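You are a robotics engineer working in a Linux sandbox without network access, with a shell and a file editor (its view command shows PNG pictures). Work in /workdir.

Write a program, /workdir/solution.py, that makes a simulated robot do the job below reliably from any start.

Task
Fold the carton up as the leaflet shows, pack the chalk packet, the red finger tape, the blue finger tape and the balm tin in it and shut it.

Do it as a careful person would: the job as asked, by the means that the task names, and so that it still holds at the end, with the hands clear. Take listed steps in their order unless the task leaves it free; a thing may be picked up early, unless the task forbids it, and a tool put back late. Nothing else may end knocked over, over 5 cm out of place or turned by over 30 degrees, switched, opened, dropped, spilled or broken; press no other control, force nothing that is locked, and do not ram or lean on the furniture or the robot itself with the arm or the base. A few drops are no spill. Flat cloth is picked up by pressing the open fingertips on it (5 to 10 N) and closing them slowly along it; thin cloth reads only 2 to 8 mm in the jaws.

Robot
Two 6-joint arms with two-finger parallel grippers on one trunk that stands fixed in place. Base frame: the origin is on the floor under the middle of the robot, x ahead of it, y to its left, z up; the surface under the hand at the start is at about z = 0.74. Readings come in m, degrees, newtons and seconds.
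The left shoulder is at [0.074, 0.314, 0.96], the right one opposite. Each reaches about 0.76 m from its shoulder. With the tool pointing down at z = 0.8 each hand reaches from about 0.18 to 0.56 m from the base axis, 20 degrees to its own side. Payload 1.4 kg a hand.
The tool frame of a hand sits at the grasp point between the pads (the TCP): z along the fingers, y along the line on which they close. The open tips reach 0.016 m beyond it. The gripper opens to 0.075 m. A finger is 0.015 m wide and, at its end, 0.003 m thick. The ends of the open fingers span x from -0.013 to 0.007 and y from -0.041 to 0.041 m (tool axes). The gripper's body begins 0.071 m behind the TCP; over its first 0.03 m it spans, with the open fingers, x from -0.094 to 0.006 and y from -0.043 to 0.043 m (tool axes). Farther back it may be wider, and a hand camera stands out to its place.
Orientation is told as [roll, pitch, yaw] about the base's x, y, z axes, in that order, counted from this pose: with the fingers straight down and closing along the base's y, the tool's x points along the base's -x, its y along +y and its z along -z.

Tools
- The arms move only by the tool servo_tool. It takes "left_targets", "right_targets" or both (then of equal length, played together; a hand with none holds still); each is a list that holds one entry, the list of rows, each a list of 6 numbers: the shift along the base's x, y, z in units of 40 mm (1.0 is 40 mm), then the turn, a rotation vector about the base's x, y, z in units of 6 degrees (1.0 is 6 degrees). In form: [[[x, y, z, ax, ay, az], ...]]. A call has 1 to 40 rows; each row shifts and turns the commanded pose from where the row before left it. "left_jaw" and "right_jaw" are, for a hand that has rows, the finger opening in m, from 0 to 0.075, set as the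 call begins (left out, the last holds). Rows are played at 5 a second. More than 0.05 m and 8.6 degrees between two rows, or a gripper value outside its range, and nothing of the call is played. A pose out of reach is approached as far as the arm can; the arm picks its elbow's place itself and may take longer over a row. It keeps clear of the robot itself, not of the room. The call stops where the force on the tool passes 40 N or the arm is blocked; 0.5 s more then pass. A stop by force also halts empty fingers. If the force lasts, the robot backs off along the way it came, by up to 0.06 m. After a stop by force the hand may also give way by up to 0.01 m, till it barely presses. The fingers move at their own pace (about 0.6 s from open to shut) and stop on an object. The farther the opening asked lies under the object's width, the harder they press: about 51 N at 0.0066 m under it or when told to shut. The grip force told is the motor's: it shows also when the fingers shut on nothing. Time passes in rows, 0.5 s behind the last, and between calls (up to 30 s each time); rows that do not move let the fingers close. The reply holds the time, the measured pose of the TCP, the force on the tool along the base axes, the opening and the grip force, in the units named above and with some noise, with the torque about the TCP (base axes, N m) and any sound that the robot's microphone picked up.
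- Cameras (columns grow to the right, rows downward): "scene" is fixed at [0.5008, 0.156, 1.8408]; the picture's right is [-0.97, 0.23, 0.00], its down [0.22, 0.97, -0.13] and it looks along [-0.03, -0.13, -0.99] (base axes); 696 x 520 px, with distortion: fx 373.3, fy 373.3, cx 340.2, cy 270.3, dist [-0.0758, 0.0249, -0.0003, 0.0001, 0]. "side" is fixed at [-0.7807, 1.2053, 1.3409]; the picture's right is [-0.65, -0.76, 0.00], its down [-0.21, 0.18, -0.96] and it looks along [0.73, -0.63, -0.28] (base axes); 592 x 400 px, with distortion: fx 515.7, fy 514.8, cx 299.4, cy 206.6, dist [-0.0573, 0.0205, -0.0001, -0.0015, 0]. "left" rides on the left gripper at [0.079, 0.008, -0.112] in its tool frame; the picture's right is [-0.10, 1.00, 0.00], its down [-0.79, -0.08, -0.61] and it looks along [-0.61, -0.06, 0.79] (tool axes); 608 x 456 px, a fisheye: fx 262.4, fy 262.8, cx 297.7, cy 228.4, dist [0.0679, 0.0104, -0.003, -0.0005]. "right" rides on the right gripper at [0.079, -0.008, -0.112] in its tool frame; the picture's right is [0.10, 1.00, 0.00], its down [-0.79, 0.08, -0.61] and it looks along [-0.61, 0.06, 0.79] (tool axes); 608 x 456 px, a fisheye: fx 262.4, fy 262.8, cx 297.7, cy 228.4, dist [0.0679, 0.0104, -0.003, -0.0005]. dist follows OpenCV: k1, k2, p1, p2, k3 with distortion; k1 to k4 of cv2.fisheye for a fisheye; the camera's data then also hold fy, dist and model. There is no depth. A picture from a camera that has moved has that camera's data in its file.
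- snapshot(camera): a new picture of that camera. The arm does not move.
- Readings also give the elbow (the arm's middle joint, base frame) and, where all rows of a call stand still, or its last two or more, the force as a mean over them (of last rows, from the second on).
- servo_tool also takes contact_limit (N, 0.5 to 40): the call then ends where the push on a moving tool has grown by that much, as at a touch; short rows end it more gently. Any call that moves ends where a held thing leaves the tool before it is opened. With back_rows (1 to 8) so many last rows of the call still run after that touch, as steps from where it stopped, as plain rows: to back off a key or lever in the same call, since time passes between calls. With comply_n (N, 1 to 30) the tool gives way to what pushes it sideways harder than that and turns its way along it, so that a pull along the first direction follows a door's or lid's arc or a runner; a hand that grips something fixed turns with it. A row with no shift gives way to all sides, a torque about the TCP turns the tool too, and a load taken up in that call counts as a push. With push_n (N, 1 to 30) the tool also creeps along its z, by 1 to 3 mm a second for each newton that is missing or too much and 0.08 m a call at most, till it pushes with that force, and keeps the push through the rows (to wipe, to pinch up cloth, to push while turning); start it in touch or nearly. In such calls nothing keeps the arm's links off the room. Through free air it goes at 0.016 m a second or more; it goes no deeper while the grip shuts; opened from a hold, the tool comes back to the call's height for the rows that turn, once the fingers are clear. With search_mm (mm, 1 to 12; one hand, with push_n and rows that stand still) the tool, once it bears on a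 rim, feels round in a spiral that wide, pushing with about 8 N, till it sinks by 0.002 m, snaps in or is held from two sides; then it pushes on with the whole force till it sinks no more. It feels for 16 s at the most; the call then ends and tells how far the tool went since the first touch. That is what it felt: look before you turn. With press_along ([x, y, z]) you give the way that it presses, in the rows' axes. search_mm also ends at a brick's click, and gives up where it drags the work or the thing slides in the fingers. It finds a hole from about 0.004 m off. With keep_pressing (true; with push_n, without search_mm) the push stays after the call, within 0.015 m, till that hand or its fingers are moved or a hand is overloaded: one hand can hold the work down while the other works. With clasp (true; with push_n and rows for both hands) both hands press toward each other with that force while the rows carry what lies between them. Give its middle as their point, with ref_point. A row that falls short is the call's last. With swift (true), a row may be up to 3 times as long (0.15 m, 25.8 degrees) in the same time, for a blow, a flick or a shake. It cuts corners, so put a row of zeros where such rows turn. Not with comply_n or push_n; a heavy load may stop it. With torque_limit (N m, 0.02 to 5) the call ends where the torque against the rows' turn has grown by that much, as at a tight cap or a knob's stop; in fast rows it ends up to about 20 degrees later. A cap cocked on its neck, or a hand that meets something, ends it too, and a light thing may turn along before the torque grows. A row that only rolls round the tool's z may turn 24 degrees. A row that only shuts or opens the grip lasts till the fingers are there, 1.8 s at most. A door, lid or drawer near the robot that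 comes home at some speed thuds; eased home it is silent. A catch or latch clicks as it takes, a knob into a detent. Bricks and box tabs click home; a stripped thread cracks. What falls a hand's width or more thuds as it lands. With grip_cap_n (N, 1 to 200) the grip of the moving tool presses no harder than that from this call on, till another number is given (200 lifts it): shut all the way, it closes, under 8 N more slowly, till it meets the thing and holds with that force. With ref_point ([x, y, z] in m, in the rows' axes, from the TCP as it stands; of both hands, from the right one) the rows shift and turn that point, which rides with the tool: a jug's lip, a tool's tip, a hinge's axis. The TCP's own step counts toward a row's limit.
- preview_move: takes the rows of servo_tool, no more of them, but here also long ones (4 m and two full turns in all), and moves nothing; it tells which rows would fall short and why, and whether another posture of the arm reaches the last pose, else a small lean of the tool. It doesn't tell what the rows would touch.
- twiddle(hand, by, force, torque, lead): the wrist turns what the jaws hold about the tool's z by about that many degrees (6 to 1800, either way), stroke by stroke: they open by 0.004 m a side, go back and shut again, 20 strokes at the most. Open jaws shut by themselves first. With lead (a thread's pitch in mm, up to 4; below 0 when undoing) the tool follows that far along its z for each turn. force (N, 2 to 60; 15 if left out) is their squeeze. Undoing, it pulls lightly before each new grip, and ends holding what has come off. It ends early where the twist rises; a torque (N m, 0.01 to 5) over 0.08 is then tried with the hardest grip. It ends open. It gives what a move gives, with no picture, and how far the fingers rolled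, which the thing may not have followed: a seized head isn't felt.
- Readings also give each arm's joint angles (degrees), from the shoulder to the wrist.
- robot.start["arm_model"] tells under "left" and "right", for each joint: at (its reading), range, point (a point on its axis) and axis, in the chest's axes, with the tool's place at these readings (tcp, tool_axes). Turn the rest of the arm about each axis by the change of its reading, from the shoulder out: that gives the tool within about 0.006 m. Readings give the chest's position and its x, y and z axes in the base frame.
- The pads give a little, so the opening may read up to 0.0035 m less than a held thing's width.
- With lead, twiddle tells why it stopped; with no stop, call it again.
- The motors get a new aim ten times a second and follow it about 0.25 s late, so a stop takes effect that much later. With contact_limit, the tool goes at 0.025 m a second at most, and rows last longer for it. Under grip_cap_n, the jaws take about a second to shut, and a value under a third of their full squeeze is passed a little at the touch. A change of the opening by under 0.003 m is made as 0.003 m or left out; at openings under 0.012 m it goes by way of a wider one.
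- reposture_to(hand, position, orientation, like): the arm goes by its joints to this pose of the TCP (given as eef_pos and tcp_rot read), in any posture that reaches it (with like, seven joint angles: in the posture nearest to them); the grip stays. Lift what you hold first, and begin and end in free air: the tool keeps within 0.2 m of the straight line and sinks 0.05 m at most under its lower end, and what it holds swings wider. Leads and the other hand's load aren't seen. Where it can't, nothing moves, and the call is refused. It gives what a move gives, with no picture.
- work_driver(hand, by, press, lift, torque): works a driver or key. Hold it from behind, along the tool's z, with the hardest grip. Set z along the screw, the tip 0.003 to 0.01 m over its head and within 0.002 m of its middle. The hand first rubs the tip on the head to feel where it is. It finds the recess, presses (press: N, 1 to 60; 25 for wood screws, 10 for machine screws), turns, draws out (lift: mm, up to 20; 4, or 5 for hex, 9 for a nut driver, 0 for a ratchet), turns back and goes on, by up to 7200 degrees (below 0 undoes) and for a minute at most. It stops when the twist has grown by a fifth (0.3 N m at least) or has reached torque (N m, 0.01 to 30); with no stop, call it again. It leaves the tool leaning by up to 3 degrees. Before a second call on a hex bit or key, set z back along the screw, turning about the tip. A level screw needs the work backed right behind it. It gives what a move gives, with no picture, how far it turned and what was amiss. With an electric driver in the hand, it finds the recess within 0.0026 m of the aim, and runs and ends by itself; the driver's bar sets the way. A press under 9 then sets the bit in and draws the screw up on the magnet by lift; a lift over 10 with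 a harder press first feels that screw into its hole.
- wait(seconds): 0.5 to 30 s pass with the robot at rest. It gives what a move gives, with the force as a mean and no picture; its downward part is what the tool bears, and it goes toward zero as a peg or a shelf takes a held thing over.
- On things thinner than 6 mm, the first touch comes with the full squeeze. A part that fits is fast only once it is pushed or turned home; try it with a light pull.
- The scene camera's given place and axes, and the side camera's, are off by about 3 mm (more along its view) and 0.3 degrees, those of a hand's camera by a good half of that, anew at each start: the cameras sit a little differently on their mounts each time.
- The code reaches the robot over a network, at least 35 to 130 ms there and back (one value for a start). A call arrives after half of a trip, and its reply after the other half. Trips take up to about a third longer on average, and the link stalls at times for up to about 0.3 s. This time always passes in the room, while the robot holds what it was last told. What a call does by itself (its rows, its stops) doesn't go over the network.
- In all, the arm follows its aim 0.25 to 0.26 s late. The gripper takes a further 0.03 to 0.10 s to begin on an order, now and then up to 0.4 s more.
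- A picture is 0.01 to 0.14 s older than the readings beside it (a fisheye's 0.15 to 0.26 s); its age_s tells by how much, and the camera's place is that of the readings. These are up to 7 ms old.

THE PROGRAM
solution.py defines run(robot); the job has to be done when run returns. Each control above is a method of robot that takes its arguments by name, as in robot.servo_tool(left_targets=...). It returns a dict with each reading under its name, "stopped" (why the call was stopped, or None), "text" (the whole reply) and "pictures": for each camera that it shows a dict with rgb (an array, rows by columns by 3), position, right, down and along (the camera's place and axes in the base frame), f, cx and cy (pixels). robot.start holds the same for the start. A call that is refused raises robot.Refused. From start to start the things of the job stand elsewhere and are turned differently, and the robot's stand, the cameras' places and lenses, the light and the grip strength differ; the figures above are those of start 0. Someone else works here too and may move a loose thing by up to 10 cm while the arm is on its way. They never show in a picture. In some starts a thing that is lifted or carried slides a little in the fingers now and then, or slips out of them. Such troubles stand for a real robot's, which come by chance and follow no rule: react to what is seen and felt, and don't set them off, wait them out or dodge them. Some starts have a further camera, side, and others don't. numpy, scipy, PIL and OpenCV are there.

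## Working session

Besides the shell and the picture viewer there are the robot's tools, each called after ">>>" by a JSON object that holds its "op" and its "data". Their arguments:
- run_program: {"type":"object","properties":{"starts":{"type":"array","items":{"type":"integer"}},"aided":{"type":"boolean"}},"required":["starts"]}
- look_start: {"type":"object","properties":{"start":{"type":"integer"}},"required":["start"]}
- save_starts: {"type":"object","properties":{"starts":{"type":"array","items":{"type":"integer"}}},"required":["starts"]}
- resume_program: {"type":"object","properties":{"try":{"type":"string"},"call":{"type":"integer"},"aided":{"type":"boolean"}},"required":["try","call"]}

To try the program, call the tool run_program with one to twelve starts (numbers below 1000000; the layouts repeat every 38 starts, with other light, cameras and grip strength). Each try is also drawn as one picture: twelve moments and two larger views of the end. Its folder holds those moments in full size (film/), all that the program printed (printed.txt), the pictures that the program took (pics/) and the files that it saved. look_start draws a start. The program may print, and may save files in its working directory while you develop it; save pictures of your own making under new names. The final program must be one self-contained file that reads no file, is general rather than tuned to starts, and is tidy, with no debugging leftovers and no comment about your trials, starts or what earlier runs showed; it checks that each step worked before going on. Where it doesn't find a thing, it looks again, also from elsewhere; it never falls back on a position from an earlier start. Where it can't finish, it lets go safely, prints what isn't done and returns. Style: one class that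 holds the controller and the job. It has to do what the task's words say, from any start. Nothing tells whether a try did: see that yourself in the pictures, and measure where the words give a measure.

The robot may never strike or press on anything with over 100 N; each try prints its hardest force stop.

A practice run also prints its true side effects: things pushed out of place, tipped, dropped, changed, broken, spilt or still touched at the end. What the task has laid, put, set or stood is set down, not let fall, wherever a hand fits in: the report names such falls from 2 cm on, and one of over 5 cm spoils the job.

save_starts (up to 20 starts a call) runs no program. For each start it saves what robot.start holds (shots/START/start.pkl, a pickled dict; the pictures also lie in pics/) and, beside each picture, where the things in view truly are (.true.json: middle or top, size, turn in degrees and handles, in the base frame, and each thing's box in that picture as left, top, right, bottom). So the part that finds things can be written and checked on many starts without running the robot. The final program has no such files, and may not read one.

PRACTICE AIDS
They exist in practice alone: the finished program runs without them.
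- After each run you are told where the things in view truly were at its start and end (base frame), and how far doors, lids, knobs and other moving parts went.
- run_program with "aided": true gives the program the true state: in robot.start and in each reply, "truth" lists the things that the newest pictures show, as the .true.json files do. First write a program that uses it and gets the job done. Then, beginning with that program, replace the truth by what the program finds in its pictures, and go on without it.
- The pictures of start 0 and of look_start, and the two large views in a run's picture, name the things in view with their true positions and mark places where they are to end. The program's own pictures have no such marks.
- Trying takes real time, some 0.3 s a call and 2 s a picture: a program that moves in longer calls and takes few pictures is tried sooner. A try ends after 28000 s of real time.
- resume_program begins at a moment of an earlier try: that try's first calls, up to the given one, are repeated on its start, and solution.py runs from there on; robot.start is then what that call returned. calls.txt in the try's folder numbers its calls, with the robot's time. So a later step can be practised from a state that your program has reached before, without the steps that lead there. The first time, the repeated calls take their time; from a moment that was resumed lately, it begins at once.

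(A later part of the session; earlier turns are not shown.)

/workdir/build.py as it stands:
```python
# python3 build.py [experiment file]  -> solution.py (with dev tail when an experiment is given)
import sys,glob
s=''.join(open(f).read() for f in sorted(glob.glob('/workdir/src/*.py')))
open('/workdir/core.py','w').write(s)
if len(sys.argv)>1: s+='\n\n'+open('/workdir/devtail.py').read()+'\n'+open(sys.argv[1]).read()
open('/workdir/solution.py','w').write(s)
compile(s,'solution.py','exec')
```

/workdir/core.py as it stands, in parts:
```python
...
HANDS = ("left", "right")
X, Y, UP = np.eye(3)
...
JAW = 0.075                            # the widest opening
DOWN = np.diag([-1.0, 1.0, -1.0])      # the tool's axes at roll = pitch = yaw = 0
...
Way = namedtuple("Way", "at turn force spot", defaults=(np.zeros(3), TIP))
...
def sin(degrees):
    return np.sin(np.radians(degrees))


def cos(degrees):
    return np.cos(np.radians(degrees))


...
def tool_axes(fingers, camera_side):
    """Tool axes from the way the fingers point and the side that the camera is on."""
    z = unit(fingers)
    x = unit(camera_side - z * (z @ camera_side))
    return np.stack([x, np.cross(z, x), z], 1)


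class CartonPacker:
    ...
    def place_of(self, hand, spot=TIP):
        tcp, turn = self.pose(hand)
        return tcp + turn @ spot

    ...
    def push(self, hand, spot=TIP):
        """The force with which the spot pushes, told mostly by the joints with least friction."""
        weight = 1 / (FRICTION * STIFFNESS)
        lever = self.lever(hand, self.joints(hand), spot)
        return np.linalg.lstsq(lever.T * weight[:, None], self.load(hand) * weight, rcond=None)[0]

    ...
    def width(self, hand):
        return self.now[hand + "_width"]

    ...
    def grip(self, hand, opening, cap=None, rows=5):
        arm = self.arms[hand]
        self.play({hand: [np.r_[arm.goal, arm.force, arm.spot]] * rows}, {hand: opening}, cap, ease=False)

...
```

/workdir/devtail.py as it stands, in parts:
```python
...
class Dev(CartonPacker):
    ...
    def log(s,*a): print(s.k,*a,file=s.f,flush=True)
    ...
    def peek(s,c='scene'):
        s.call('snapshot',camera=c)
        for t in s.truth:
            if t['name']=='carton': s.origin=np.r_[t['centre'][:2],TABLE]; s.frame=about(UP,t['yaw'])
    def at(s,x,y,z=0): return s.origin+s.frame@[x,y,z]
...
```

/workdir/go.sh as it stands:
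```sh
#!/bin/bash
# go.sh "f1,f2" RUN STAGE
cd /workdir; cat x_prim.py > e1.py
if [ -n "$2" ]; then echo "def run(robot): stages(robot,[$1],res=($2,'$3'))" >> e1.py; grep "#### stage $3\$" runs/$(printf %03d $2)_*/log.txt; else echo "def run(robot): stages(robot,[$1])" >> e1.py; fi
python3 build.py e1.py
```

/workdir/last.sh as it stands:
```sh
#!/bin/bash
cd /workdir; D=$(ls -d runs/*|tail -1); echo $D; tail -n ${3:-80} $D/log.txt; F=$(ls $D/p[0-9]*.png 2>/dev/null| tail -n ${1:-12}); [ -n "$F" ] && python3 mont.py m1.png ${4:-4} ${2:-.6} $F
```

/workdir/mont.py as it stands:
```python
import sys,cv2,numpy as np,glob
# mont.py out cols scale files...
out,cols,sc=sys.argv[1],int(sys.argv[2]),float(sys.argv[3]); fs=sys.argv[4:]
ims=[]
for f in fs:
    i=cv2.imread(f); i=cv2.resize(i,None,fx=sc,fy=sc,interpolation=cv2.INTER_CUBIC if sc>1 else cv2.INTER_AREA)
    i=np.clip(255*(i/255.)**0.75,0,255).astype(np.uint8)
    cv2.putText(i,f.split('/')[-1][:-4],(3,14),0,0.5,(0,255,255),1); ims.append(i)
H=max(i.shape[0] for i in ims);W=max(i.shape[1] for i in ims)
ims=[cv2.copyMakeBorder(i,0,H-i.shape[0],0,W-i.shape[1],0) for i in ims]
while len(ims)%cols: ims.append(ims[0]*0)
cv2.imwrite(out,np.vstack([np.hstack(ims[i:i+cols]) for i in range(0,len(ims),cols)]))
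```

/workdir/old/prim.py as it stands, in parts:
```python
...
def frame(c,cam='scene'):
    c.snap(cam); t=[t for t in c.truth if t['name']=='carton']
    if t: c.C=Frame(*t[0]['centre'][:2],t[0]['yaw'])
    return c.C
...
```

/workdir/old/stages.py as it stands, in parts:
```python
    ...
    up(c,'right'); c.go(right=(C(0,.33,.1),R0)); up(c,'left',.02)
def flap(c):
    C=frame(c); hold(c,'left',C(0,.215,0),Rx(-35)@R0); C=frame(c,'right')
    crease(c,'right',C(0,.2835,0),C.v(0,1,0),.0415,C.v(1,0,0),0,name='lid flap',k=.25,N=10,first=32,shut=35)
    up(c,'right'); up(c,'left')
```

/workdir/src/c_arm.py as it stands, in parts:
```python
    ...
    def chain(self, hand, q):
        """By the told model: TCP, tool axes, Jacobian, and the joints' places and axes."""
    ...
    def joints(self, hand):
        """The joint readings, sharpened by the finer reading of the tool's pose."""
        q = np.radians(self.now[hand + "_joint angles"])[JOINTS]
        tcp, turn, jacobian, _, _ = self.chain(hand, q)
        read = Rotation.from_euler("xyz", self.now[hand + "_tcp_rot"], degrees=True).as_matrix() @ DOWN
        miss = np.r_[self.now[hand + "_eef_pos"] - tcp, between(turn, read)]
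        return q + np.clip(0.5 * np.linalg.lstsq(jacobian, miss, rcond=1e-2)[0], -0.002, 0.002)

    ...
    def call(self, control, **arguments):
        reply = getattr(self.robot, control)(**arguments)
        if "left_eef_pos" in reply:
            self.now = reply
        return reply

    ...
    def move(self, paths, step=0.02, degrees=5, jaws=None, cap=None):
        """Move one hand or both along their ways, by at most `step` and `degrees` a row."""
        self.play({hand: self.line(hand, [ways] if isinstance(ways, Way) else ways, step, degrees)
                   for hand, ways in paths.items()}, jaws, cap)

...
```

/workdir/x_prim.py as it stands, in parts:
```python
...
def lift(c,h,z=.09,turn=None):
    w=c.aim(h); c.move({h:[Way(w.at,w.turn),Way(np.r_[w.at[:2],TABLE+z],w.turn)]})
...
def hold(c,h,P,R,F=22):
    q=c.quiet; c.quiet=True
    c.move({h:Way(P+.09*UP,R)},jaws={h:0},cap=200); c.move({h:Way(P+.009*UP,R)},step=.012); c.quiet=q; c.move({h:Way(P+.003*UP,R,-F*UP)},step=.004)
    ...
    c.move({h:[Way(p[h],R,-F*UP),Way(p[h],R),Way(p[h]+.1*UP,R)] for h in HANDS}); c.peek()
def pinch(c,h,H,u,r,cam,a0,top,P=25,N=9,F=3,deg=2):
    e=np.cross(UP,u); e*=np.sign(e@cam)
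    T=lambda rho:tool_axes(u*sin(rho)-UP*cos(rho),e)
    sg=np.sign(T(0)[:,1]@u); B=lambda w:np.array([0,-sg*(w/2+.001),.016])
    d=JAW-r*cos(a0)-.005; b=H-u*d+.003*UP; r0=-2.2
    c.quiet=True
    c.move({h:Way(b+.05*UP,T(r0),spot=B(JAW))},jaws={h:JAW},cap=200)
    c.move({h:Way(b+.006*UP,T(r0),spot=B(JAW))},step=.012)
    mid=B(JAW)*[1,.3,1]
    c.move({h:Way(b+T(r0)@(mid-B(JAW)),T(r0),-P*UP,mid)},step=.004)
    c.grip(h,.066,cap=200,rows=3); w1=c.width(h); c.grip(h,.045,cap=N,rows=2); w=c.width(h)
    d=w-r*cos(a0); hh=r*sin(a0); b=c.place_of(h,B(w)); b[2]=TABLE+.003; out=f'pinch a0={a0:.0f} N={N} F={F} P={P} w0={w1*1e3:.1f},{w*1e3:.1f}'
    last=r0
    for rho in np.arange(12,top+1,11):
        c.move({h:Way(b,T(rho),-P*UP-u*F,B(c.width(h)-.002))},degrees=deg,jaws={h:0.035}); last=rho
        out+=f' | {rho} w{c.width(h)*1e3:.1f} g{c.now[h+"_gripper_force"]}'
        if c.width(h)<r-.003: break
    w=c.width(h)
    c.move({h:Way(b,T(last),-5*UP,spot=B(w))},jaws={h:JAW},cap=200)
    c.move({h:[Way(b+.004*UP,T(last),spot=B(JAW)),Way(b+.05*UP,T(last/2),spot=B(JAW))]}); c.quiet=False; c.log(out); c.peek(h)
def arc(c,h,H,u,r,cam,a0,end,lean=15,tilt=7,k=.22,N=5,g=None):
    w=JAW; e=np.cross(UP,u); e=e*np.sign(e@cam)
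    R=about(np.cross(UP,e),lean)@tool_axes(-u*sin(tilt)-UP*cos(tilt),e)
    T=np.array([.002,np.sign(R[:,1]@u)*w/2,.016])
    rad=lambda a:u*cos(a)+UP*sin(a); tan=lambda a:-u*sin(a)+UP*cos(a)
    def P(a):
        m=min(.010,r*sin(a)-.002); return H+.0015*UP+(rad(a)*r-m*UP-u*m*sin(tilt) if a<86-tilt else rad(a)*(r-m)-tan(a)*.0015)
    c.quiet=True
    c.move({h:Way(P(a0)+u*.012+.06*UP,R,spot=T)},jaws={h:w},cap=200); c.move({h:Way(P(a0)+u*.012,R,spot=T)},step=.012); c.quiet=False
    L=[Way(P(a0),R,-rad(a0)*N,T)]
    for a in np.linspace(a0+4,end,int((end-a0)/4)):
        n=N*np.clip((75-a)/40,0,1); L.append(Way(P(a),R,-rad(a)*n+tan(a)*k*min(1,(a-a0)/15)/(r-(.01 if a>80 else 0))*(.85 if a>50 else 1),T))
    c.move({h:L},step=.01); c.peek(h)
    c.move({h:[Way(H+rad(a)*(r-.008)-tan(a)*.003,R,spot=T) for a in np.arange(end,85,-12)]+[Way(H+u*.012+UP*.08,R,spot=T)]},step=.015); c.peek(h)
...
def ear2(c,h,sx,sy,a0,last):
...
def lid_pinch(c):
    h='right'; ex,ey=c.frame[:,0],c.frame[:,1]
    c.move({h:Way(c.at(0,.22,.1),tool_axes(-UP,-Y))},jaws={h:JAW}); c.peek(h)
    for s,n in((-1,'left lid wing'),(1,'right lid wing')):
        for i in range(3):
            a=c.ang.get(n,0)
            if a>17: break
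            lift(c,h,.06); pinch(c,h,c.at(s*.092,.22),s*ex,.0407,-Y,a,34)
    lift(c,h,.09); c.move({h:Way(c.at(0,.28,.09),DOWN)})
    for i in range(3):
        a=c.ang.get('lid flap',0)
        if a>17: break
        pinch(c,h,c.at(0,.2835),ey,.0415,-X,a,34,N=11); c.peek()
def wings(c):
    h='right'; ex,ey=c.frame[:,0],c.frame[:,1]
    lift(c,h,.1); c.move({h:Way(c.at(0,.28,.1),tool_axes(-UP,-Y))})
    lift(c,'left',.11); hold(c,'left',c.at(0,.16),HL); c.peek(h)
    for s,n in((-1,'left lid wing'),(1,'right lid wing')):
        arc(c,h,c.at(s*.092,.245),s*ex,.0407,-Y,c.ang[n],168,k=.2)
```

```bash
cd /workdir; ./last.sh 16 .6 70 4 | cut -c1-170; grep -v -E "^(left|right|chest|[0-9])" runs/048_start23/texts.txt
```

```text
runs/048_start23
405 #### stage top
407 l [380. 218. 836.] err [-1.6  5.1 -3.7] dr [ 1. -0.  0.] F [-0. -1.  3.] w 60.5 g 0.0
409 r [374.  65. 827.] err [ -5.   -6.2 -13.3] dr [-2.  1. -0.] F [-0. -1.  3.] w 0.0 g 42.3
411 r [ 389. -122.  848.] err [ -9.7  -5.6 -11.8] dr [-2.  2. -0.] F [ 0. -1.  4.] w 0.0 g 42.2
413 l [381. 164. 817.] err [-2.9  3.8 -3.2] dr [ 1. -0. -1.] F [-0. -0.  3.] w 0.0 g 42.4
415 l [381. 164. 791.] err [-3.2  4.1 -6.7] dr [ 1.  0. -0.] F [-1.  0.  4.] w 0.0 g 42.3
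416     left wt=77 iw=102 fw=90 rfe=90 ls=90 rs=90 ([0.388, 0.083, 0.742], -177.0, 0)
418    SOUND heard: click, click
418 l [382. 163. 790.] err [-1.6  2.9 -3.2] dr [ 1.  0. -0.] F [-0.  0. -3.] w 0.0 g 42.1
419     left wt=81 iw=98 fw=90 rfe=90 ls=90 rs=90 ([0.388, 0.083, 0.741], -177.0, 0)
421 l [384. 162. 790.] err [-0.1  2.  -2.6] dr [ 1. -0. -0.] F [-1.  0. -9.] w 0.0 g 42.4
422     left wt=82 iw=97 fw=90 rfe=90 ls=90 rs=90 ([0.388, 0.083, 0.741], -177.0, 0)
424 l [382. 162. 790.] err [-1.9  1.9 -3.5] dr [ 1.  0. -0.] F [ -1.   1. -15.] w 0.0 g 42.3
425     left wt=85 iw=94 fw=90 rfe=90 ls=90 rs=90 ([0.388, 0.083, 0.741], -177.0, 0)
427 l [382. 161. 787.] err [-1.6  1.3 -6.1] dr [ 1.  0. -0.] F [ -1.   1. -20.] w 0.0 g 42.4
428     left wt=88 fw=90 iw=91 rfe=90 ls=90 rs=90 ([0.388, 0.083, 0.742], -177.0, 0)
430 l [384. 161. 787.] err [-0.2  0.7 -5.8] dr [ 1.  0. -0.] F [ -2.   1. -27.] w 0.0 g 41.9
431     left wt=89 fw=90 iw=90 rfe=90 ls=90 rs=90 ([0.388, 0.083, 0.742], -177.0, 0)
433 l [386. 162. 829.] err [ 1.6  1.8 -1. ] dr [ 1. -0.  0.] F [-0. -0.  1.] w 0.0 g 42.3
434     left wt=89 iw=90 fw=89 rfe=90 ls=90 rs=90 ([0.388, 0.082, 0.741], -177.0, 0)
434 #### stage lid_pinch
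436 r [ 389. -144.  828.] err [-10.1  -6.  -11.9] dr [-1. -1. -0.] F [-2. -0.  2.] w 74.9 g 0.1
437     right wt=89 iw=90 fw=89 ls=90 rs=90 ([0.388, 0.082, 0.741], -177.0, 0)
439 r [ 390. -144.  787.] err [ -9.6  -6.6 -12.8] dr [-1. -0.  0.] F [-2. -0.  2.] w 74.9 g 0.1
453 pinch a0=0 N=9 F=3 P=25 w0=65.9,62.4 | 12 w34.2 g0.0
454     right wt=89 iw=90 fw=89 ls=90 rs=90 lbe=87 ([0.388, 0.082, 0.742], -177.0, 0)
456 r [ 497. -142.  790.] err [ -6.8  -5.5 -10.1] dr [-1. -0.  0.] F [-2.  0.  2.] w 74.2 g 0.0
472 pinch a0=0 N=9 F=3 P=25 w0=69.8,69.8 | 12 w55.7 g0.0 | 23 w33.3 g0.0
473     right wt=89 llw=3 iw=90 fw=89 ls=90 lbe=87 rs=90 ([0.387, 0.083, 0.742], -177.0, 0)
475 r [ 489. -143.  788.] err [ -7.2  -5.6 -11.9] dr [-1. -0. -0.] F [-2. -0.  1.] w 74.9 g 0.0
493 pinch a0=3 N=9 F=3 P=25 w0=69.4,69.4 | 12 w66.6 g9.9 | 23 w62.7 g8.4 | 34 w56.6 g4.6
494     right wt=89 llw=31 iw=90 fw=89 rfe=90 ls=90 lbe=87 rs=90 ([0.386, 0.083, 0.742], -178.0, 0)
496 r [ 484. -142.  786.] err [ -9.   -6.8 -14.5] dr [-1. -0. -0.] F [-3. -0.  2.] w 74.6 g 0.1
510 pinch a0=0 N=9 F=3 P=25 w0=68.2,68.2 | 12 w36.5 g0.0
511     right wt=89 iw=90 fw=89 ls=90 rs=90 rbe=79 ([0.384, 0.082, 0.742], -178.0, 0)
513 r [ 271. -156.  793.] err [-6.2 -5.9 -7.1] dr [-1. -1.  0.] F [-1. -0.  1.] w 74.9 g 0.1
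527 pinch a0=0 N=9 F=3 P=25 w0=67.5,67.2 | 12 w35.2 g0.1
528     right wt=89 iw=90 fw=89 ls=90 rs=90 rbe=79 ([0.381, 0.081, 0.742], -179.0, 0)
530 r [ 266. -159.  792.] err [-8.7 -6.9 -7.9] dr [-1. -1.  0.] F [-1. -0.  2.] w 74.9 g 0.1
544 pinch a0=0 N=9 F=3 P=25 w0=67.2,67.2 | 12 w35.8 g0.1
545     right wt=89 iw=90 fw=89 ls=90 rs=90 rbe=79 ([0.379, 0.08, 0.742], -179.0, 0)
547 r [ 263. -156.  823.] err [-4.1 -3.9 -6.6] dr [-1. -2.  0.] F [-1. -0.  1.] w 74.9 g 0.1
549 r [ 376. -206.  819.] err [ -8.   -6.  -10.8] dr [-2.  1.  0.] F [0. 1. 6.] w 74.9 g 0.0
567 pinch a0=0 N=11 F=3 P=25 w0=67.5,67.2 | 12 w63.0 g7.9 | 23 w56.6 g10.2 | 34 w49.0 g7.5
568     right lf=24 wt=89 fw=89 iw=90 lfe=90 ls=90 llw=31 rs=90 ([0.378, 0.077, 0.742], -180.0, 0)
569     scene lf=24 wt=89 fw=89 iw=90 lfe=90 ls=90 llw=31 rs=90 ([0.378, 0.077, 0.742], -180.0, 0)
569 #### stage wings
571 r [ 366. -223.  832.] err [-6.2 -3.6 -7.9] dr [-1.  1. -0.] F [-0.  1.  2.] w 74.9 g 0.1
573 r [ 365. -210.  829.] err [-13.4  -6.9 -10.9] dr [-1.  0. -1.] F [-1.  1.  4.] w 74.9 g 0.1
575 l [385. 161. 849.] err [ 0.9  1.5 -0.7] dr [ 1. -0.  0.] F [-0. -0.  1.] w 0.0 g 42.6
581 l [373. -84. 744.] err [-4.7 -1.2  0.8] dr [-0.  1. -1.] F [ -0.   1. -23.] w 0.0 g 42.3
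582     right rbe=79 lbe=87 lf=24 llw=31 rs=90 ls=90 iw=90 ([0.378, 0.077, 0.742], -180.0, 0)
588 r [ 432. -171.  749.] err [-4.4 -3.3 -1.4] dr [-0. -2. -1.] F [-3. -0. -2.] w 74.9 g 0.0
589     right lf=24 llw=172 rbe=79 lbe=87 rs=90 ls=90 iw=90 ([0.378, 0.077, 0.742], -180.0, 0)
591 r [ 474. -174.  809.] err [ -8.4  -5.8 -10.6] dr [-1. -0. -0.] F [-2.  0.  6.] w 74.9 g 0.1
592     right llw=96 rbe=79 lbe=87 lf=24 rs=90 ls=90 iw=90 ([0.378, 0.077, 0.742], -180.0, 0)
600 r [ 328. -169.  742.] err [ 9.  -0.5 -8.1] dr [-0. -4. -0.] F [-3. -1.  6.] w 74.9 g 0.0
601     right lf=24 rbe=79 lbe=87 llw=96 rs=90 ls=90 iw=90 ([0.377, 0.077, 0.742], -179.0, 0)
603 r [ 270. -171.  811.] err [-4.4 -2.9 -8.6] dr [-1. -2. -0.] F [-2. -1. 10.] w 74.9 g 0.0
604     right rbe=79 lbe=87 llw=96 lf=24 rs=90 ls=90 iw=90 ([0.377, 0.077, 0.742], -179.0, 0)
604 #### stage end
heard: click, click
```

```bash
cd /workdir
cat >> src/c_arm.py <<'E'

    def find_command(self, hand):
        """After a stop, tell the robot anew, in free air, which pose the hand is commanded to."""
        tcp, turn = self.chain(hand, self.arms[hand].command)[:2]
        angles = Rotation.from_matrix(turn @ DOWN.T).as_euler("xyz", degrees=True)
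        self.call("reposture_to", hand=hand, position=tcp.tolist(), orientation=angles.tolist(),
                  like=list(self.now[hand + "_joint angles"]))
        self.lost.discard(hand)
E
python3 - <<'E'
s=open('x_prim.py').read()
s=s.replace("def arc(c,h,H,u,r,cam,a0,end,lean=15,tilt=7,k=.22,N=5,g=None):\n    w=JAW; ","def arc(c,h,H,u,r,cam,a0,end,lean=15,tilt=7,k=.22,N=5,w=JAW):\n    ")
s=s.replace("""    c.move({h:Way(c.at(0,.22,.1),tool_axes(-UP,-Y))},jaws={h:JAW}); c.peek(h)""","""    for g in HANDS: c.find_command(g)
    c.move({h:Way(c.at(0,.22,.1),tool_axes(-UP,-Y))},jaws={h:JAW}); c.peek(h)""")
s+='''def flap(c):
    h='right'; ex,ey=c.frame[:,0],c.frame[:,1]
    lift(c,h,.1); c.move({h:Way(c.at(0,.34,.08),tool_axes(-UP*cos(35)-ey*sin(35),-X))})
    lift(c,'left',.03); hold(c,'left',c.at(0,.195),HL)
    arc(c,h,c.at(0,.2835),ey,.0415,-X,c.ang['lid flap'],168,lean=0,tilt=35,k=.25,w=.04)
def back_up(c):
    h='right'; ex,ey=c.frame[:,0],c.frame[:,1]; tilt=35; w=.05
    lift(c,'left',.11); hold(c,'left',c.at(0,-.079,.05),HL,12)
    R=tool_axes(-ey*sin(tilt)-UP*cos(tilt),-X); T=np.array([0,np.sign(R[:,1]@ey)*w/2,.016]); r=.2035; H=c.at(0,.0815)
    rad=lambda a:ey*cos(a)+UP*sin(a); tan=lambda a:-ey*sin(a)+UP*cos(a)
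    c.move({h:Way(H+ey*(r+.015)+.07*UP,R,spot=T)},jaws={h:JAW}); T[1]*=JAW/w; c.move({h:Way(H+ey*(r+.012)+.003*UP,R,spot=T)},step=.012)
    c.move({h:Way(H+ey*r+.003*UP,R,-ey*3,T)},step=.005); c.peek(h)
    P=lambda a:Way(H+rad(a)*np.interp(a,[5,25,60],[r,r-.012,r-.03]),R,-rad(a)*np.interp(a,[20,45],[3,0])+tan(a)*1.4*min(1,a/12),T)
    for A in((3,6,10),(15,20,25),(35,45,55),(65,75,85,95)):
        c.move({h:[P(a) for a in A]},step=.01); c.peek(h)
    c.peek()
'''
open('x_prim.py','w').write(s)
E
./go.sh lid_pinch,wings,flap,back_up 48 lid_pinch
```

```text
434 #### stage lid_pinch
```

>>> {"op": "resume_program", "data": {"try": "runs/048_start23", "call": 434, "aided": true}}

```text
start 23: the program ran to its end; ended at 833 s after 205 calls; force stops 0; side effects: kit box front is still touched; picture: runs/049_start23/film.png
truly, at the start (base frame, m): carton middle [0.348, 0.058, 0.741], turned -174.0 degrees; chalk packet middle [0.317, 0.348, 0.752], turned -179.0 degrees; carton inside top [0.348, 0.057, 0.743], turned -174.0 degrees; finger tape middle [0.357, 0.425, 0.75], turned -7.0 degrees; finger tape middle [0.62, -0.343, 0.75], turned 4.0 degrees; balm tin middle [0.534, -0.228, 0.75], turned 34.0 degrees; carton inner wall middle [0.332, 0.219, 0.741], turned to -0.0 degrees (shut 90.0, open 0.0); carton wall top middle [0.335, 0.192, 0.741], turned to -0.0 degrees (shut 90.0, open 0.0); carton front wall middle [0.338, 0.164, 0.741], turned to -0.0 degrees (shut 90.0, open 0.0); carton left front ear middle [0.458, 0.177, 0.741], turned to -0.0 degrees (shut 90.0, open 0.0); carton right back ear middle [0.238, -0.059, 0.741], turned to 0.0 degrees (shut 90.0, open 0.0); carton right front ear middle [0.217, 0.153, 0.741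], turned to -0.0 degrees (shut 90.0, open 0.0); carton right lid wing middle [0.259, -0.162, 0.741], turned to 0.0 degrees (shut 90.0, open 0.0); carton back wall middle [0.359, -0.047, 0.741], turned to -0.0 degrees (shut 90.0, open 0.0); carton right side middle [0.228, 0.046, 0.741], turned to 0.0 degrees (shut 90.0, open 0.0); carton lid middle [0.369, -0.148, 0.741], turned to 0.0 degrees (shut 90.0, open 0.0)
truly, at the end (base frame, m): carton middle [0.38, 0.08, 0.742], turned -179.0 degrees; chalk packet middle [0.317, 0.348, 0.752], turned -179.0 degrees; carton inside top [0.38, 0.078, 0.743], turned -179.0 degrees; finger tape middle [0.357, 0.425, 0.75], turned -7.0 degrees; finger tape middle [0.62, -0.343, 0.75], turned 4.0 degrees; balm tin middle [0.534, -0.228, 0.75], turned 34.0 degrees; carton wall top middle [0.378, 0.158, 0.791], turned to 88.9 degrees (shut 90.0, open 0.0); carton front wall middle [0.378, 0.161, 0.766], turned to 89.4 degrees (shut 90.0, open 0.0); carton inner wall middle [0.378, 0.154, 0.767], turned to 90.3 degrees (shut 90.0, open 0.0); carton right front ear middle [0.311, 0.156, 0.766], turned to 89.6 degrees (shut 90.0, open 0.0); carton right side middle [0.284, 0.077, 0.766], turned to 89.8 degrees (shut 90.0, open 0.0); carton left side middle [0.477, 0.082, 0.766], turned to 90.1 degrees (shut 90.0, open 0.0); carton right back ear middle [0.313, -0.006, 0.766], turned to 78.6 degrees (shut 90.0, open 0.0); carton left back ear middle [0.451, 0.002, 0.766], turned to 87.2 degrees (shut 90.0, open 0.0); carton back wall middle [0.383, -0.027, 0.742], turned to -0.6 degrees (shut 90.0, open 0.0); carton lid middle [0.385, -0.121, 0.772], turned to 24.3 degrees (shut 90.0, open 0.0)
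truly, parts that move: carton inner wall turns from 90 (shut) to 0 (open) degrees: -0 at the start, -0 to 102.2 on the way, 90.3 at the end; carton wall top turns from 90 (shut) to 0 (open) degrees: -0 at the start, -0 to 89 on the way, 88.9 at the end; carton front wall turns from 90 (shut) to 0 (open) degrees: -0 at the start, -0 to 90.5 on the way, 89.4 at the end; carton left front ear turns from 90 (shut) to 0 (open) degrees: -0 at the start, -0 to 89.6 on the way, 89.6 at the end; carton right back ear turns from 90 (shut) to 0 (open) degrees: 0 at the start, 0 to 78.8 on the way, 78.6 at the end; carton right front ear turns from 90 (shut) to 0 (open) degrees: -0 at the start, -0 to 90 on the way, 89.6 at the end; carton right lid wing turns from 90 (shut) to 0 (open) degrees: 0 at the start, 0 to 0.2 on the way, 0.2 at the end; carton back wall turns from 90 (shut) to 0 (open) degrees: -0 at the start, -0.6 to -0 on the way, -0.6 at the end
```

```bash
cd /workdir; ./last.sh 12 .6 90 4 | sed -E 's/ (wt|iw|fw|ls|rs|lfe|rfe)=(89|90)//g' | cut -c1-150; grep -v -E "^(left|right|chest|[0-9])" runs/049_start23/texts.txt
```

```text
runs/049_start23
434 #### stage lid_pinch
438 r [ 396. -138.  837.] err [-3.8 -0.9 -2.7] dr [-0.  0. -0.] F [-0. -0.  0.] w 74.9 g 0.2
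439     right ([0.388, 0.082, 0.741], -177.0, 0)
441 r [ 396. -140.  796.] err [-3.6 -2.1 -3.8] dr [-1.  0.  0.] F [-0.  0.  0.] w 74.9 g 0.0
457 pinch a0=0 N=9 F=3 P=25 w0=68.8,68.2 | 12 w48.0 g0.0 | 23 w33.3 g0.0
458     right llw=3 lbe=87 ([0.387, 0.082, 0.742], -178.0, 0)
460 r [ 499. -133.  798.] err [-2.7 -0.7 -2.2] dr [-0.  1.  0.] F [0. 0. 0.] w 74.9 g 0.1
478 pinch a0=3 N=9 F=3 P=25 w0=69.1,69.1 | 12 w67.2 g7.1 | 23 w63.7 g8.1 | 34 w57.9 g5.6
479     right llw=29 lbe=87 ([0.386, 0.082, 0.742], -178.0, 0)
481 r [ 494. -135.  797.] err [-2.6 -1.2 -3.3] dr [0. 0. 0.] F [-1. -0.  1.] w 74.9 g 0.1
495 pinch a0=0 N=9 F=3 P=25 w0=66.9,63.7 | 12 w33.9 g0.2
496     right rbe=79 ([0.385, 0.082, 0.742], -178.0, 0)
498 r [ 280. -147.  802.] err [-1.7 -0.5  1.8] dr [-0.  0.  0.] F [ 0. -0. -2.] w 74.9 g 0.1
512 pinch a0=0 N=9 F=3 P=25 w0=67.2,64.0 | 12 w36.5 g0.1
513     right rbe=79 ([0.382, 0.082, 0.742], -178.0, 0)
515 r [ 277. -149.  801.] err [-2.5 -1.3  1.4] dr [-0.  0.  0.] F [ 0. -0. -1.] w 74.9 g 0.1
529 pinch a0=0 N=9 F=3 P=25 w0=67.2,66.9 | 12 w36.8 g0.0
530     right rbe=79 ([0.38, 0.082, 0.742], -179.0, 0)
532 r [ 280. -147.  832.] err [0.5 0.7 1.6] dr [-0. -0.  0.] F [-0. -0. -2.] w 74.6 g 0.1
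534 r [ 383. -199.  829.] err [-2.1 -1.  -0.8] dr [-0.  0.  1.] F [0. 0. 0.] w 74.6 g 0.0
552 pinch a0=0 N=11 F=3 P=25 w0=67.5,67.5 | 12 w65.9 g10.3 | 23 w62.4 g10.3 | 34 w57.0 g7.1
553     right lf=27 llw=29 ([0.38, 0.08, 0.742], -179.0, 0)
554     scene lf=27 llw=29 ([0.38, 0.08, 0.742], -179.0, 0)
554 #### stage wings
556 r [ 379. -213.  839.] err [-0.1  1.1 -1.5] dr [ 0.  0. -0.] F [ 0. -0.  1.] w 74.9 g 0.1
558 r [ 378. -201.  838.] err [-6.9 -0.9 -2. ] dr [-0.  1. -1.] F [ 1. -0.  0.] w 74.9 g 0.0
560 l [386. 161. 850.] err [1.8 1.3 0.3] dr [ 1. -0.  0.] F [-0. -0.  0.] w 0.0 g 42.4
566 l [377. -81. 743.] err [-5.6 -1.  -0.1] dr [-0.  1. -1.] F [ -0.   1. -22.] w 0.0 g 41.6
567     right rbe=79 lbe=87 lf=27 llw=29 ([0.38, 0.08, 0.742], -179.0, 0)
573 r [ 406. -170.  744.] err [-36.8  -6.1  -5.7] dr [-1.  8. -1.] F [ 2. -0. -6.] w 74.6 g 0.1
574     right lf=27 rbe=79 lbe=87 llw=80 ([0.38, 0.08, 0.742], -179.0, 0)
576 r [ 485. -160.  819.] err [-2.9  3.6 -0.7] dr [ 1.  0. -0.] F [ 0. -1.  0.] w 74.9 g 0.0
577     right rbe=79 llw=80 lbe=87 lf=27 ([0.38, 0.08, 0.742], -179.0, 0)
585 r [ 336. -163.  743.] err [10.3  3.4 -6.8] dr [ 0. -2.  0.] F [-1. -1.  3.] w 74.9 g 0.0
586     right lf=27 rbe=79 lbe=87 llw=80 ([0.38, 0.08, 0.742], -179.0, 0)
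588 r [ 282. -163.  822.] err [1.6 3.9 2.1] dr [-0. -1.  0.] F [ 0. -0. -1.] w 74.9 g 0.0
589     right rbe=79 lbe=87 llw=80 lf=27 ([0.38, 0.08, 0.742], -179.0, 0)
589 #### stage flap
591 r [ 317. -163.  843.] err [-0.3  2.9  2.8] dr [-0. -0. -0.] F [ 1.  0. -4.] w 74.9 g 0.1
593 r [ 384. -259.  820.] err [-2.   0.6 -0.5] dr [-0.  0.  0.] F [ 0. -0.  1.] w 74.9 g 0.2
595 l [384. -81. 771.] err [ 1.3 -0.7  0.9] dr [-0.  0. -0.] F [ 0. -1. -1.] w 0.0 g 42.2
601 l [ 379. -117.  743.] err [-4.  -1.6  0.2] dr [-0.  0. -0.] F [ -0.   2. -21.] w 0.0 g 41.8
607 r [ 377. -165.  748.] err [-7.  5. -2.] dr [ 1.  1. -0.] F [-0. -0. -6.] w 39.4 g 0.0
608     right lf=172 llw=80 rbe=79 lbe=87 ([0.38, 0.08, 0.742], -179.0, 0)
610 r [ 385. -211.  822.] err [-0.3  4.8  1.6] dr [ 1. -0. -0.] F [-0. -1. -0.] w 40.0 g 0.1
611     right lf=95 llw=80 rbe=79 lbe=87 ([0.38, 0.08, 0.742], -179.0, 0)
611 #### stage back_up
613 l [ 386. -111.  845.] err [ 2.9  3.7 -4.8] dr [1. 0. 0.] F [-0. -1. -0.] w 0.0 g 42.4
619 l [372. 161. 787.] err [-6.3  2.4 -6.4] dr [ 0.  1. -0.] F [ -0.   0. -11.] w 0.0 g 42.3
621 r [ 377. -215.  806.] err [-7.8  5.5 -4.2] dr [ 1.  1. -0.] F [-0. -2.  1.] w 74.9 g 0.0
623 r [ 378. -211.  742.] err [-7.3  6.2 -1.5] dr [ 1.  1. -0.] F [-0. -2.  2.] w 74.9 g 0.1
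625 r [ 378. -203.  741.] err [-6.5  2.5 -2. ] dr [ 0.  1. -0.] F [0. 2. 2.] w 74.9 g 1.2
626     right lf=95 llw=80 ([0.38, 0.08, 0.742], -179.0, 0)
628 r [ 379. -199.  777.] err [-5.7  0.2  2.7] dr [-0.  1. -0.] F [1. 3. 0.] w 74.9 g 0.9
629     right lf=95 l=7 llw=80 ([0.38, 0.08, 0.742], -179.0, 0)
631 r [ 379. -184.  823.] err [-5.9 -8.5  1.7] dr [-2.  1. -1.] F [ 1.  5. -1.] w 74.9 g 0.7
632     right lf=95 l=16 llw=80 ([0.38, 0.08, 0.741], -179.0, 0)
634 r [ 377. -101.  891.] err [-6.7  1.9  6.9] dr [-0.  1. -0.] F [1. 1. 2.] w 74.9 g 0.5
635     right lf=95 l=63 llw=80 ([0.38, 0.08, 0.742], -179.0, 0)
637 r [381.  24. 914.] err [-0.6 10.8  1.6] dr [ 1. -1.  1.] F [ 0. -1.  2.] w 74.9 g 0.1
638     right rbe=79 lbe=87 bw=-1 l=24 ([0.38, 0.08, 0.742], -179.0, 0)
639     scene rbe=79 lbe=87 bw=-1 l=24 ([0.38, 0.08, 0.742], -179.0, 0)
639 #### stage end
```

```bash
cd /workdir
python3 - <<'E'
s=open('x_prim.py').read()
s=s.replace("""    c.grip(h,.066,cap=200,rows=3); w1=c.width(h); c.grip(h,.045,cap=N,rows=2); w=c.width(h)
""","""    tips=lambda t:c.log('  tips',t,*[np.r_[(c.place_of(h,B(c.width(h))*[1,k,1])-H)@np.c_[u,UP]*1e3].round(1) for k in(1,-1)],'w',c.width(h),'g',c.now[h+'_gripper_force'],c.push(h).round())
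    tips('down'); c.grip(h,.066,cap=200,rows=3); w1=c.width(h); tips('66'); c.grip(h,.045,cap=N,rows=2); w=c.width(h); tips('cap'); c.peek(h)
""")
s=s.replace("""        if c.width(h)<r-.003: break
""","""        tips(rho)
        if c.width(h)<r-.003: break
""")
s=s.replace("""    for s,n in((-1,'left lid wing'),(1,'right lid wing')):
        for i in range(3):""","""    for s,n in((1,'right lid wing'),(-1,'left lid wing')):
        for i in range(1):""")
s=s.replace("""    lift(c,h,.09); c.move({h:Way(c.at(0,.28,.09),DOWN)})
    for i in range(3):""","""    lift(c,h,.09); c.move({h:Way(c.at(0,.28,.09),DOWN)})
    for i in range(1):""")
open('x_prim.py','w').write(s)
E
./go.sh lid_pinch 48 lid_pinch
```

```text
434 #### stage lid_pinch
```

>>> {"op": "resume_program", "data": {"try": "runs/048_start23", "call": 434, "aided": true}}

```text
start 23: the program ran to its end; ended at 638 s after 66 calls; force stops 0; side effects: none; picture: runs/050_start23/film.png
truly, at the start (base frame, m): carton middle [0.348, 0.058, 0.741], turned -174.0 degrees; chalk packet middle [0.317, 0.348, 0.752], turned -179.0 degrees; carton inside top [0.348, 0.057, 0.743], turned -174.0 degrees; finger tape middle [0.357, 0.425, 0.75], turned -7.0 degrees; finger tape middle [0.62, -0.343, 0.75], turned 4.0 degrees; balm tin middle [0.534, -0.228, 0.75], turned 34.0 degrees; carton inner wall middle [0.332, 0.219, 0.741], turned to -0.0 degrees (shut 90.0, open 0.0); carton wall top middle [0.335, 0.192, 0.741], turned to -0.0 degrees (shut 90.0, open 0.0); carton front wall middle [0.338, 0.164, 0.741], turned to -0.0 degrees (shut 90.0, open 0.0); carton left front ear middle [0.458, 0.177, 0.741], turned to -0.0 degrees (shut 90.0, open 0.0); carton right back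 ear middle [0.238, -0.059, 0.741], turned to 0.0 degrees (shut 90.0, open 0.0); carton right front ear middle [0.217, 0.153, 0.741], turned to -0.0 degrees (shut 90.0, open 0.0); carton right lid wing middle [0.259, -0.162, 0.741], turned to 0.0 degrees (shut 90.0, open 0.0); carton back wall middle [0.359, -0.047, 0.741], turned to -0.0 degrees (shut 90.0, open 0.0); carton right side middle [0.228, 0.046, 0.741], turned to 0.0 degrees (shut 90.0, open 0.0); carton lid middle [0.369, -0.148, 0.741], turned to 0.0 degrees (shut 90.0, open 0.0)
truly, at the end (base frame, m): carton middle [0.386, 0.079, 0.742], turned -178.0 degrees; chalk packet middle [0.317, 0.348, 0.752], turned -179.0 degrees; carton inside top [0.386, 0.078, 0.743], turned -178.0 degrees; finger tape middle [0.357, 0.425, 0.75], turned -7.0 degrees; finger tape middle [0.62, -0.343, 0.75], turned 4.0 degrees; balm tin middle [0.534, -0.228, 0.75], turned 34.0 degrees; carton wall top middle [0.383, 0.158, 0.791], turned to 89.0 degrees (shut 90.0, open 0.0); carton lid flap middle [0.398, -0.222, 0.751], turned to 26.9 degrees (shut 90.0, open 0.0); carton inner wall middle [0.383, 0.154, 0.767], turned to 90.2 degrees (shut 90.0, open 0.0); carton front wall middle [0.383, 0.161, 0.766], turned to 89.4 degrees (shut 90.0, open 0.0); carton left front ear middle [0.45, 0.16, 0.766], turned to 89.6 degrees (shut 90.0, open 0.0); carton lid middle [0.394, -0.128, 0.741], turned to 0.0 degrees (shut 90.0, open 0.0); carton right lid wing middle [0.284, -0.135, 0.742], turned to 0.2 degrees (shut 90.0, open 0.0); carton left side middle [0.482, 0.083, 0.766], turned to 90.2 degrees (shut 90.0, open 0.0); carton left lid wing middle [0.505, -0.126, 0.743], turned to 3.3 degrees (shut 90.0, open 0.0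); carton right side middle [0.289, 0.075, 0.766], turned to 89.8 degrees (shut 90.0, open 0.0)
truly, parts that move: carton inner wall turns from 90 (shut) to 0 (open) degrees: -0 at the start, -0 to 90.2 on the way, 90.2 at the end; carton wall top turns from 90 (shut) to 0 (open) degrees: -0 at the start, -0 to 89 on the way, 89 at the end; carton front wall turns from 90 (shut) to 0 (open) degrees: -0 at the start, -0 to 89.4 on the way, 89.4 at the end; carton left front ear turns from 90 (shut) to 0 (open) degrees: -0 at the start, -0 to 89.6 on the way, 89.6 at the end; carton right back ear turns from 90 (shut) to 0 (open) degrees: 0 at the start, 0 to 78.8 on the way, 78.8 at the end; carton right front ear turns from 90 (shut) to 0 (open) degrees: -0 at the start, -0 to 89.6 on the way, 89.6 at the end; carton right lid wing turns from 90 (shut) to 0 (open) degrees: 0 at the start, 0 to 0.2 on the way, 0.2 at the end; carton back wall turns from 90 (shut) to 0 (open) degrees: -0 at the start, -0.1 to -0 on the way, -0.1 at the end
```

```bash
cd /workdir; ./last.sh 12 .6 90 4 | sed -E 's/ (wt|iw|fw|ls|rs|lfe|rfe)=(89|90)//g' | cut -c1-150
```

```text
runs/050_start23
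434 #### stage lid_pinch
438 r [ 395. -138.  837.] err [-4.1 -0.7 -3.1] dr [-0.  0. -0.] F [-0. -0.  0.] w 74.9 g 0.0
439     right ([0.388, 0.082, 0.741], -177.0, 0)
441 r [ 396. -139.  796.] err [-3.5 -1.6 -3.8] dr [-0.  0.  0.] F [-0.  0.  1.] w 74.9 g 0.1
447   tips down [-21.5  -0.5] [55. -3.] w 0.0746 g 0.0 [ -2.  -1. -29.]
448   tips 66 [-18.8  -0.4] [50.1 -3.1] w 0.0669 g 7.8 [ -2.  -1. -29.]
449   tips cap [-18.9  -0.4] [50.  -3.1] w 0.0669 g 6.6 [ -2.  -1. -29.]
450     right rbe=79 ([0.386, 0.082, 0.742], -177.0, 0)
452   tips 12 [-21.8   3.7] [15.9  9.6] w 0.0362 g 0.0 [ -1.   1. -25.]
456 pinch a0=0 N=9 F=3 P=25 w0=66.9,66.9 | 12 w36.2 g0.0
457     right rbe=79 ([0.386, 0.082, 0.742], -177.0, 0)
459 r [ 287. -150.  801.] err [-1.4 -0.9  0.8] dr [-0.  0.  0.] F [ 0. -0. -1.] w 74.9 g 0.1
465   tips down [-30.3   3.1] [46.3  0.6] w 0.0746 g 0.1 [  0.  -0. -25.]
466   tips 66 [-26.6   1.8] [43.6 -0.6] w 0.0682 g 14.3 [  0.  -0. -25.]
467   tips cap [-26.5   2. ] [43.2 -0.4] w 0.0678 g 10.4 [  0.  -0. -25.]
468     right lbe=87 ([0.387, 0.082, 0.742], -177.0, 0)
470   tips 12 [-23.8   7. ] [12.1 13.9] w 0.0346 g 0.1 [ -0.  -1. -26.]
474 pinch a0=0 N=9 F=3 P=25 w0=68.2,67.8 | 12 w34.6 g0.1
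475     right llw=3 lbe=87 ([0.386, 0.082, 0.742], -178.0, 0)
477 r [ 500. -134.  827.] err [-1.6 -0.1 -2.7] dr [0. 1. 0.] F [0. 0. 1.] w 74.2 g 0.1
479 r [ 392. -198.  827.] err [-3.5  0.  -2.5] dr [0. 0. 0.] F [ 0. -0.  2.] w 74.2 g 0.0
485   tips down [-27.6   3. ] [48.6  0.1] w 0.0742 g 0.2 [ -0.  -1. -25.]
486   tips 66 [-25.1   2.2] [44.7 -0.6] w 0.0678 g 7.7 [ -0.  -2. -25.]
487   tips cap [-25.1   2.2] [44.7 -0.6] w 0.0678 g 7.0 [ -0.  -2. -25.]
488     right llw=3 ([0.386, 0.08, 0.742], -178.0, 0)
490   tips 12 [-26.5   5.5] [39.7 19.4] w 0.0656 g 8.1 [  1.   0. -24.]
492   tips 23 [-25.7   6.1] [33.6 31.3] w 0.0624 g 9.6 [  1.   1. -23.]
494   tips 34 [-23.9   6.8] [24.7 40.2] w 0.057 g 7.0 [  1.   2. -24.]
498 pinch a0=0 N=11 F=3 P=25 w0=67.8,67.8 | 12 w65.6 g8.1 | 23 w62.4 g9.6 | 34 w57.0 g7.0
499     right lf=27 llw=3 ([0.386, 0.079, 0.742], -178.0, 0)
500     scene lf=27 llw=3 ([0.386, 0.079, 0.742], -178.0, 0)
500 #### stage end
```

```bash
cd /workdir; python3 - <<'E'
s=open('x_prim.py').read()
a=s.index("    tips=lambda t:"); b=s.index("    d=w-r*cos(a0); hh")
s=s[:a]+"""    tips=lambda t:c.log('  tips',t,*[np.r_[(c.place_of(h,B(c.width(h))*[1,k,1])-H)@np.c_[u,UP]*1e3].round(1) for k in(1,-1)],'w',c.width(h),'g',c.now[h+'_gripper_force'])
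    mid=B(JAW)*[1,.85,1]; c.move({h:Way(b+T(r0)@(mid-B(JAW)),T(r0),-P*UP,mid)}); tips('down')
    outer=lambda:c.place_of(h,B(c.width(h))*[1,-1,1])@u
    for w in(.068,.063,.058):
        was=outer(); c.grip(h,w,cap=200,rows=2); tips(w)
        if was-outer()<.0025: break
    w1=c.width(h); c.grip(h,.035,cap=N,rows=2); w=c.width(h); tips('cap')
"""+s[b:]
s=s.replace("top,P=25,N=9,F=3,deg=2):","top,P=26,N=11,F=3,deg=2):")
s=s.replace("c.move({h:Way(b+T(r0)@(mid-B(JAW)),T(r0),-P*UP,mid)},step=.004)","c.move({h:Way(b+T(r0)@(mid-B(JAW)),T(r0),-12*UP,mid)},step=.004)")
s=s.replace("        for i in range(1):\n            a=c.ang.get(n,0)","        for i in range(3):\n            a=c.ang.get(n,0)")
s=s.replace("m=min(.010,r*sin(a)-.002)","m=min(np.interp(a,[60,110],[.010,.015]),r*sin(min(a,90))-.002)")
s=s.replace("""tan(a)*k*min(1,(a-a0)/15)/(r-(.01 if a>80 else 0))*(.85 if a>50 else 1),T))
    c.move({h:L},step=.01); c.peek(h)""","""tan(a)*k*min(1,(a-a0)/15)/(r-np.interp(a,[60,110],[0,.015]))*np.interp(a,[40,70],[1,.75]),T))
    c.move({h:L},step=.01); c.peek(h)
    if end>160: c.move({h:L[-1]._replace(force=-14*UP)}); c.peek(h)""")
s=s.replace("168,k=.2)","168,k=.18)")
s=s.replace("""    lift(c,'left',.11); hold(c,'left',c.at(0,-.079,.05),HL,12)
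""","")
s+='''def fix_ear(c):
    h='right'; lift(c,'left',.11); hold(c,'left',c.at(0,-.079,.05),HL,12); lift(c,h,.1); c.move({h:Way(c.at(0,.16,.1),tool_axes(-UP,-Y))})
    ear2(c,h,1,1,70,.009); lift(c,h,.1); c.move({h:Way(c.at(0,.33,.1),DOWN)})
'''
open('x_prim.py','w').write(s)
E
./go.sh lid_pinch,wings,flap,fix_ear,back_up 48 lid_pinch
```

```text
434 #### stage lid_pinch
```

>>> {"op": "resume_program", "data": {"try": "runs/048_start23", "call": 434, "aided": true}}

```text
start 23: the program ran to its end; ended at 842 s after 219 calls; force stops 0; side effects: kit box front is still touched; picture: runs/051_start23/film.png
truly, at the start (base frame, m): carton middle [0.348, 0.058, 0.741], turned -174.0 degrees; chalk packet middle [0.317, 0.348, 0.752], turned -179.0 degrees; carton inside top [0.348, 0.057, 0.743], turned -174.0 degrees; finger tape middle [0.357, 0.425, 0.75], turned -7.0 degrees; finger tape middle [0.62, -0.343, 0.75], turned 4.0 degrees; balm tin middle [0.534, -0.228, 0.75], turned 34.0 degrees; carton inner wall middle [0.332, 0.219, 0.741], turned to -0.0 degrees (shut 90.0, open 0.0); carton wall top middle [0.335, 0.192, 0.741], turned to -0.0 degrees (shut 90.0, open 0.0); carton front wall middle [0.338, 0.164, 0.741], turned to -0.0 degrees (shut 90.0, open 0.0); carton left front ear middle [0.458, 0.177, 0.741], turned to -0.0 degrees (shut 90.0, open 0.0); carton right back ear middle [0.238, -0.059, 0.741], turned to 0.0 degrees (shut 90.0, open 0.0); carton right front ear middle [0.217, 0.153, 0.741], turned to -0.0 degrees (shut 90.0, open 0.0); carton right lid wing middle [0.259, -0.162, 0.741], turned to 0.0 degrees (shut 90.0, open 0.0); carton back wall middle [0.359, -0.047, 0.741], turned to -0.0 degrees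 (shut 90.0, open 0.0); carton right side middle [0.228, 0.046, 0.741], turned to 0.0 degrees (shut 90.0, open 0.0); carton lid middle [0.369, -0.148, 0.741], turned to 0.0 degrees (shut 90.0, open 0.0)
truly, at the end (base frame, m): carton middle [0.384, 0.08, 0.742], turned -178.0 degrees; chalk packet middle [0.317, 0.348, 0.752], turned -179.0 degrees; carton inside top [0.384, 0.079, 0.743], turned -178.0 degrees; finger tape middle [0.357, 0.425, 0.75], turned -7.0 degrees; finger tape middle [0.62, -0.343, 0.75], turned 4.0 degrees; balm tin middle [0.534, -0.228, 0.75], turned 34.0 degrees; carton wall top middle [0.382, 0.159, 0.791], turned to 88.9 degrees (shut 90.0, open 0.0); carton front wall middle [0.382, 0.162, 0.766], turned to 89.4 degrees (shut 90.0, open 0.0); carton inner wall middle [0.382, 0.155, 0.767], turned to 90.3 degrees (shut 90.0, open 0.0); carton right front ear middle [0.315, 0.157, 0.765], turned to 89.6 degrees (shut 90.0, open 0.0); carton right side middle [0.288, 0.077, 0.766], turned to 91.3 degrees (shut 90.0, open 0.0); carton left side middle [0.481, 0.083, 0.766], turned to 90.1 degrees (shut 90.0, open 0.0); carton right back ear middle [0.318, 0.002, 0.765], turned to 94.3 degrees (shut 90.0, open 0.0); carton left back ear middle [0.456, 0.003, 0.766], turned to 87.2 degrees (shut 90.0, open 0.0); carton back wall middle [0.388, -0.026, 0.742], turned to -0.1 degrees (shut 90.0, open 0.0); carton lid middle [0.391, -0.127, 0.741], turned to 0.0 degrees (shut 90.0, open 0.0)
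truly, parts that move: carton inner wall turns from 90 (shut) to 0 (open) degrees: -0 at the start, -0 to 90.3 on the way, 90.3 at the end; carton wall top turns from 90 (shut) to 0 (open) degrees: -0 at the start, -0 to 89 on the way, 88.9 at the end; carton front wall turns from 90 (shut) to 0 (open) degrees: -0 at the start, -0 to 89.4 on the way, 89.4 at the end; carton left front ear turns from 90 (shut) to 0 (open) degrees: -0 at the start, -0 to 89.6 on the way, 89.6 at the end; carton right back ear turns from 90 (shut) to 0 (open) degrees: 0 at the start, 0 to 172 on the way, 94.3 at the end; carton right front ear turns from 90 (shut) to 0 (open) degrees: -0 at the start, -0 to 89.6 on the way, 89.6 at the end; carton right lid wing turns from 90 (shut) to 0 (open) degrees: 0 at the start, 0 to 172 on the way, 97.6 at the end; carton back wall turns from 90 (shut) to 0 (open) degrees: -0 at the start, -0.1 to -0 on the way, -0.1 at the end
```

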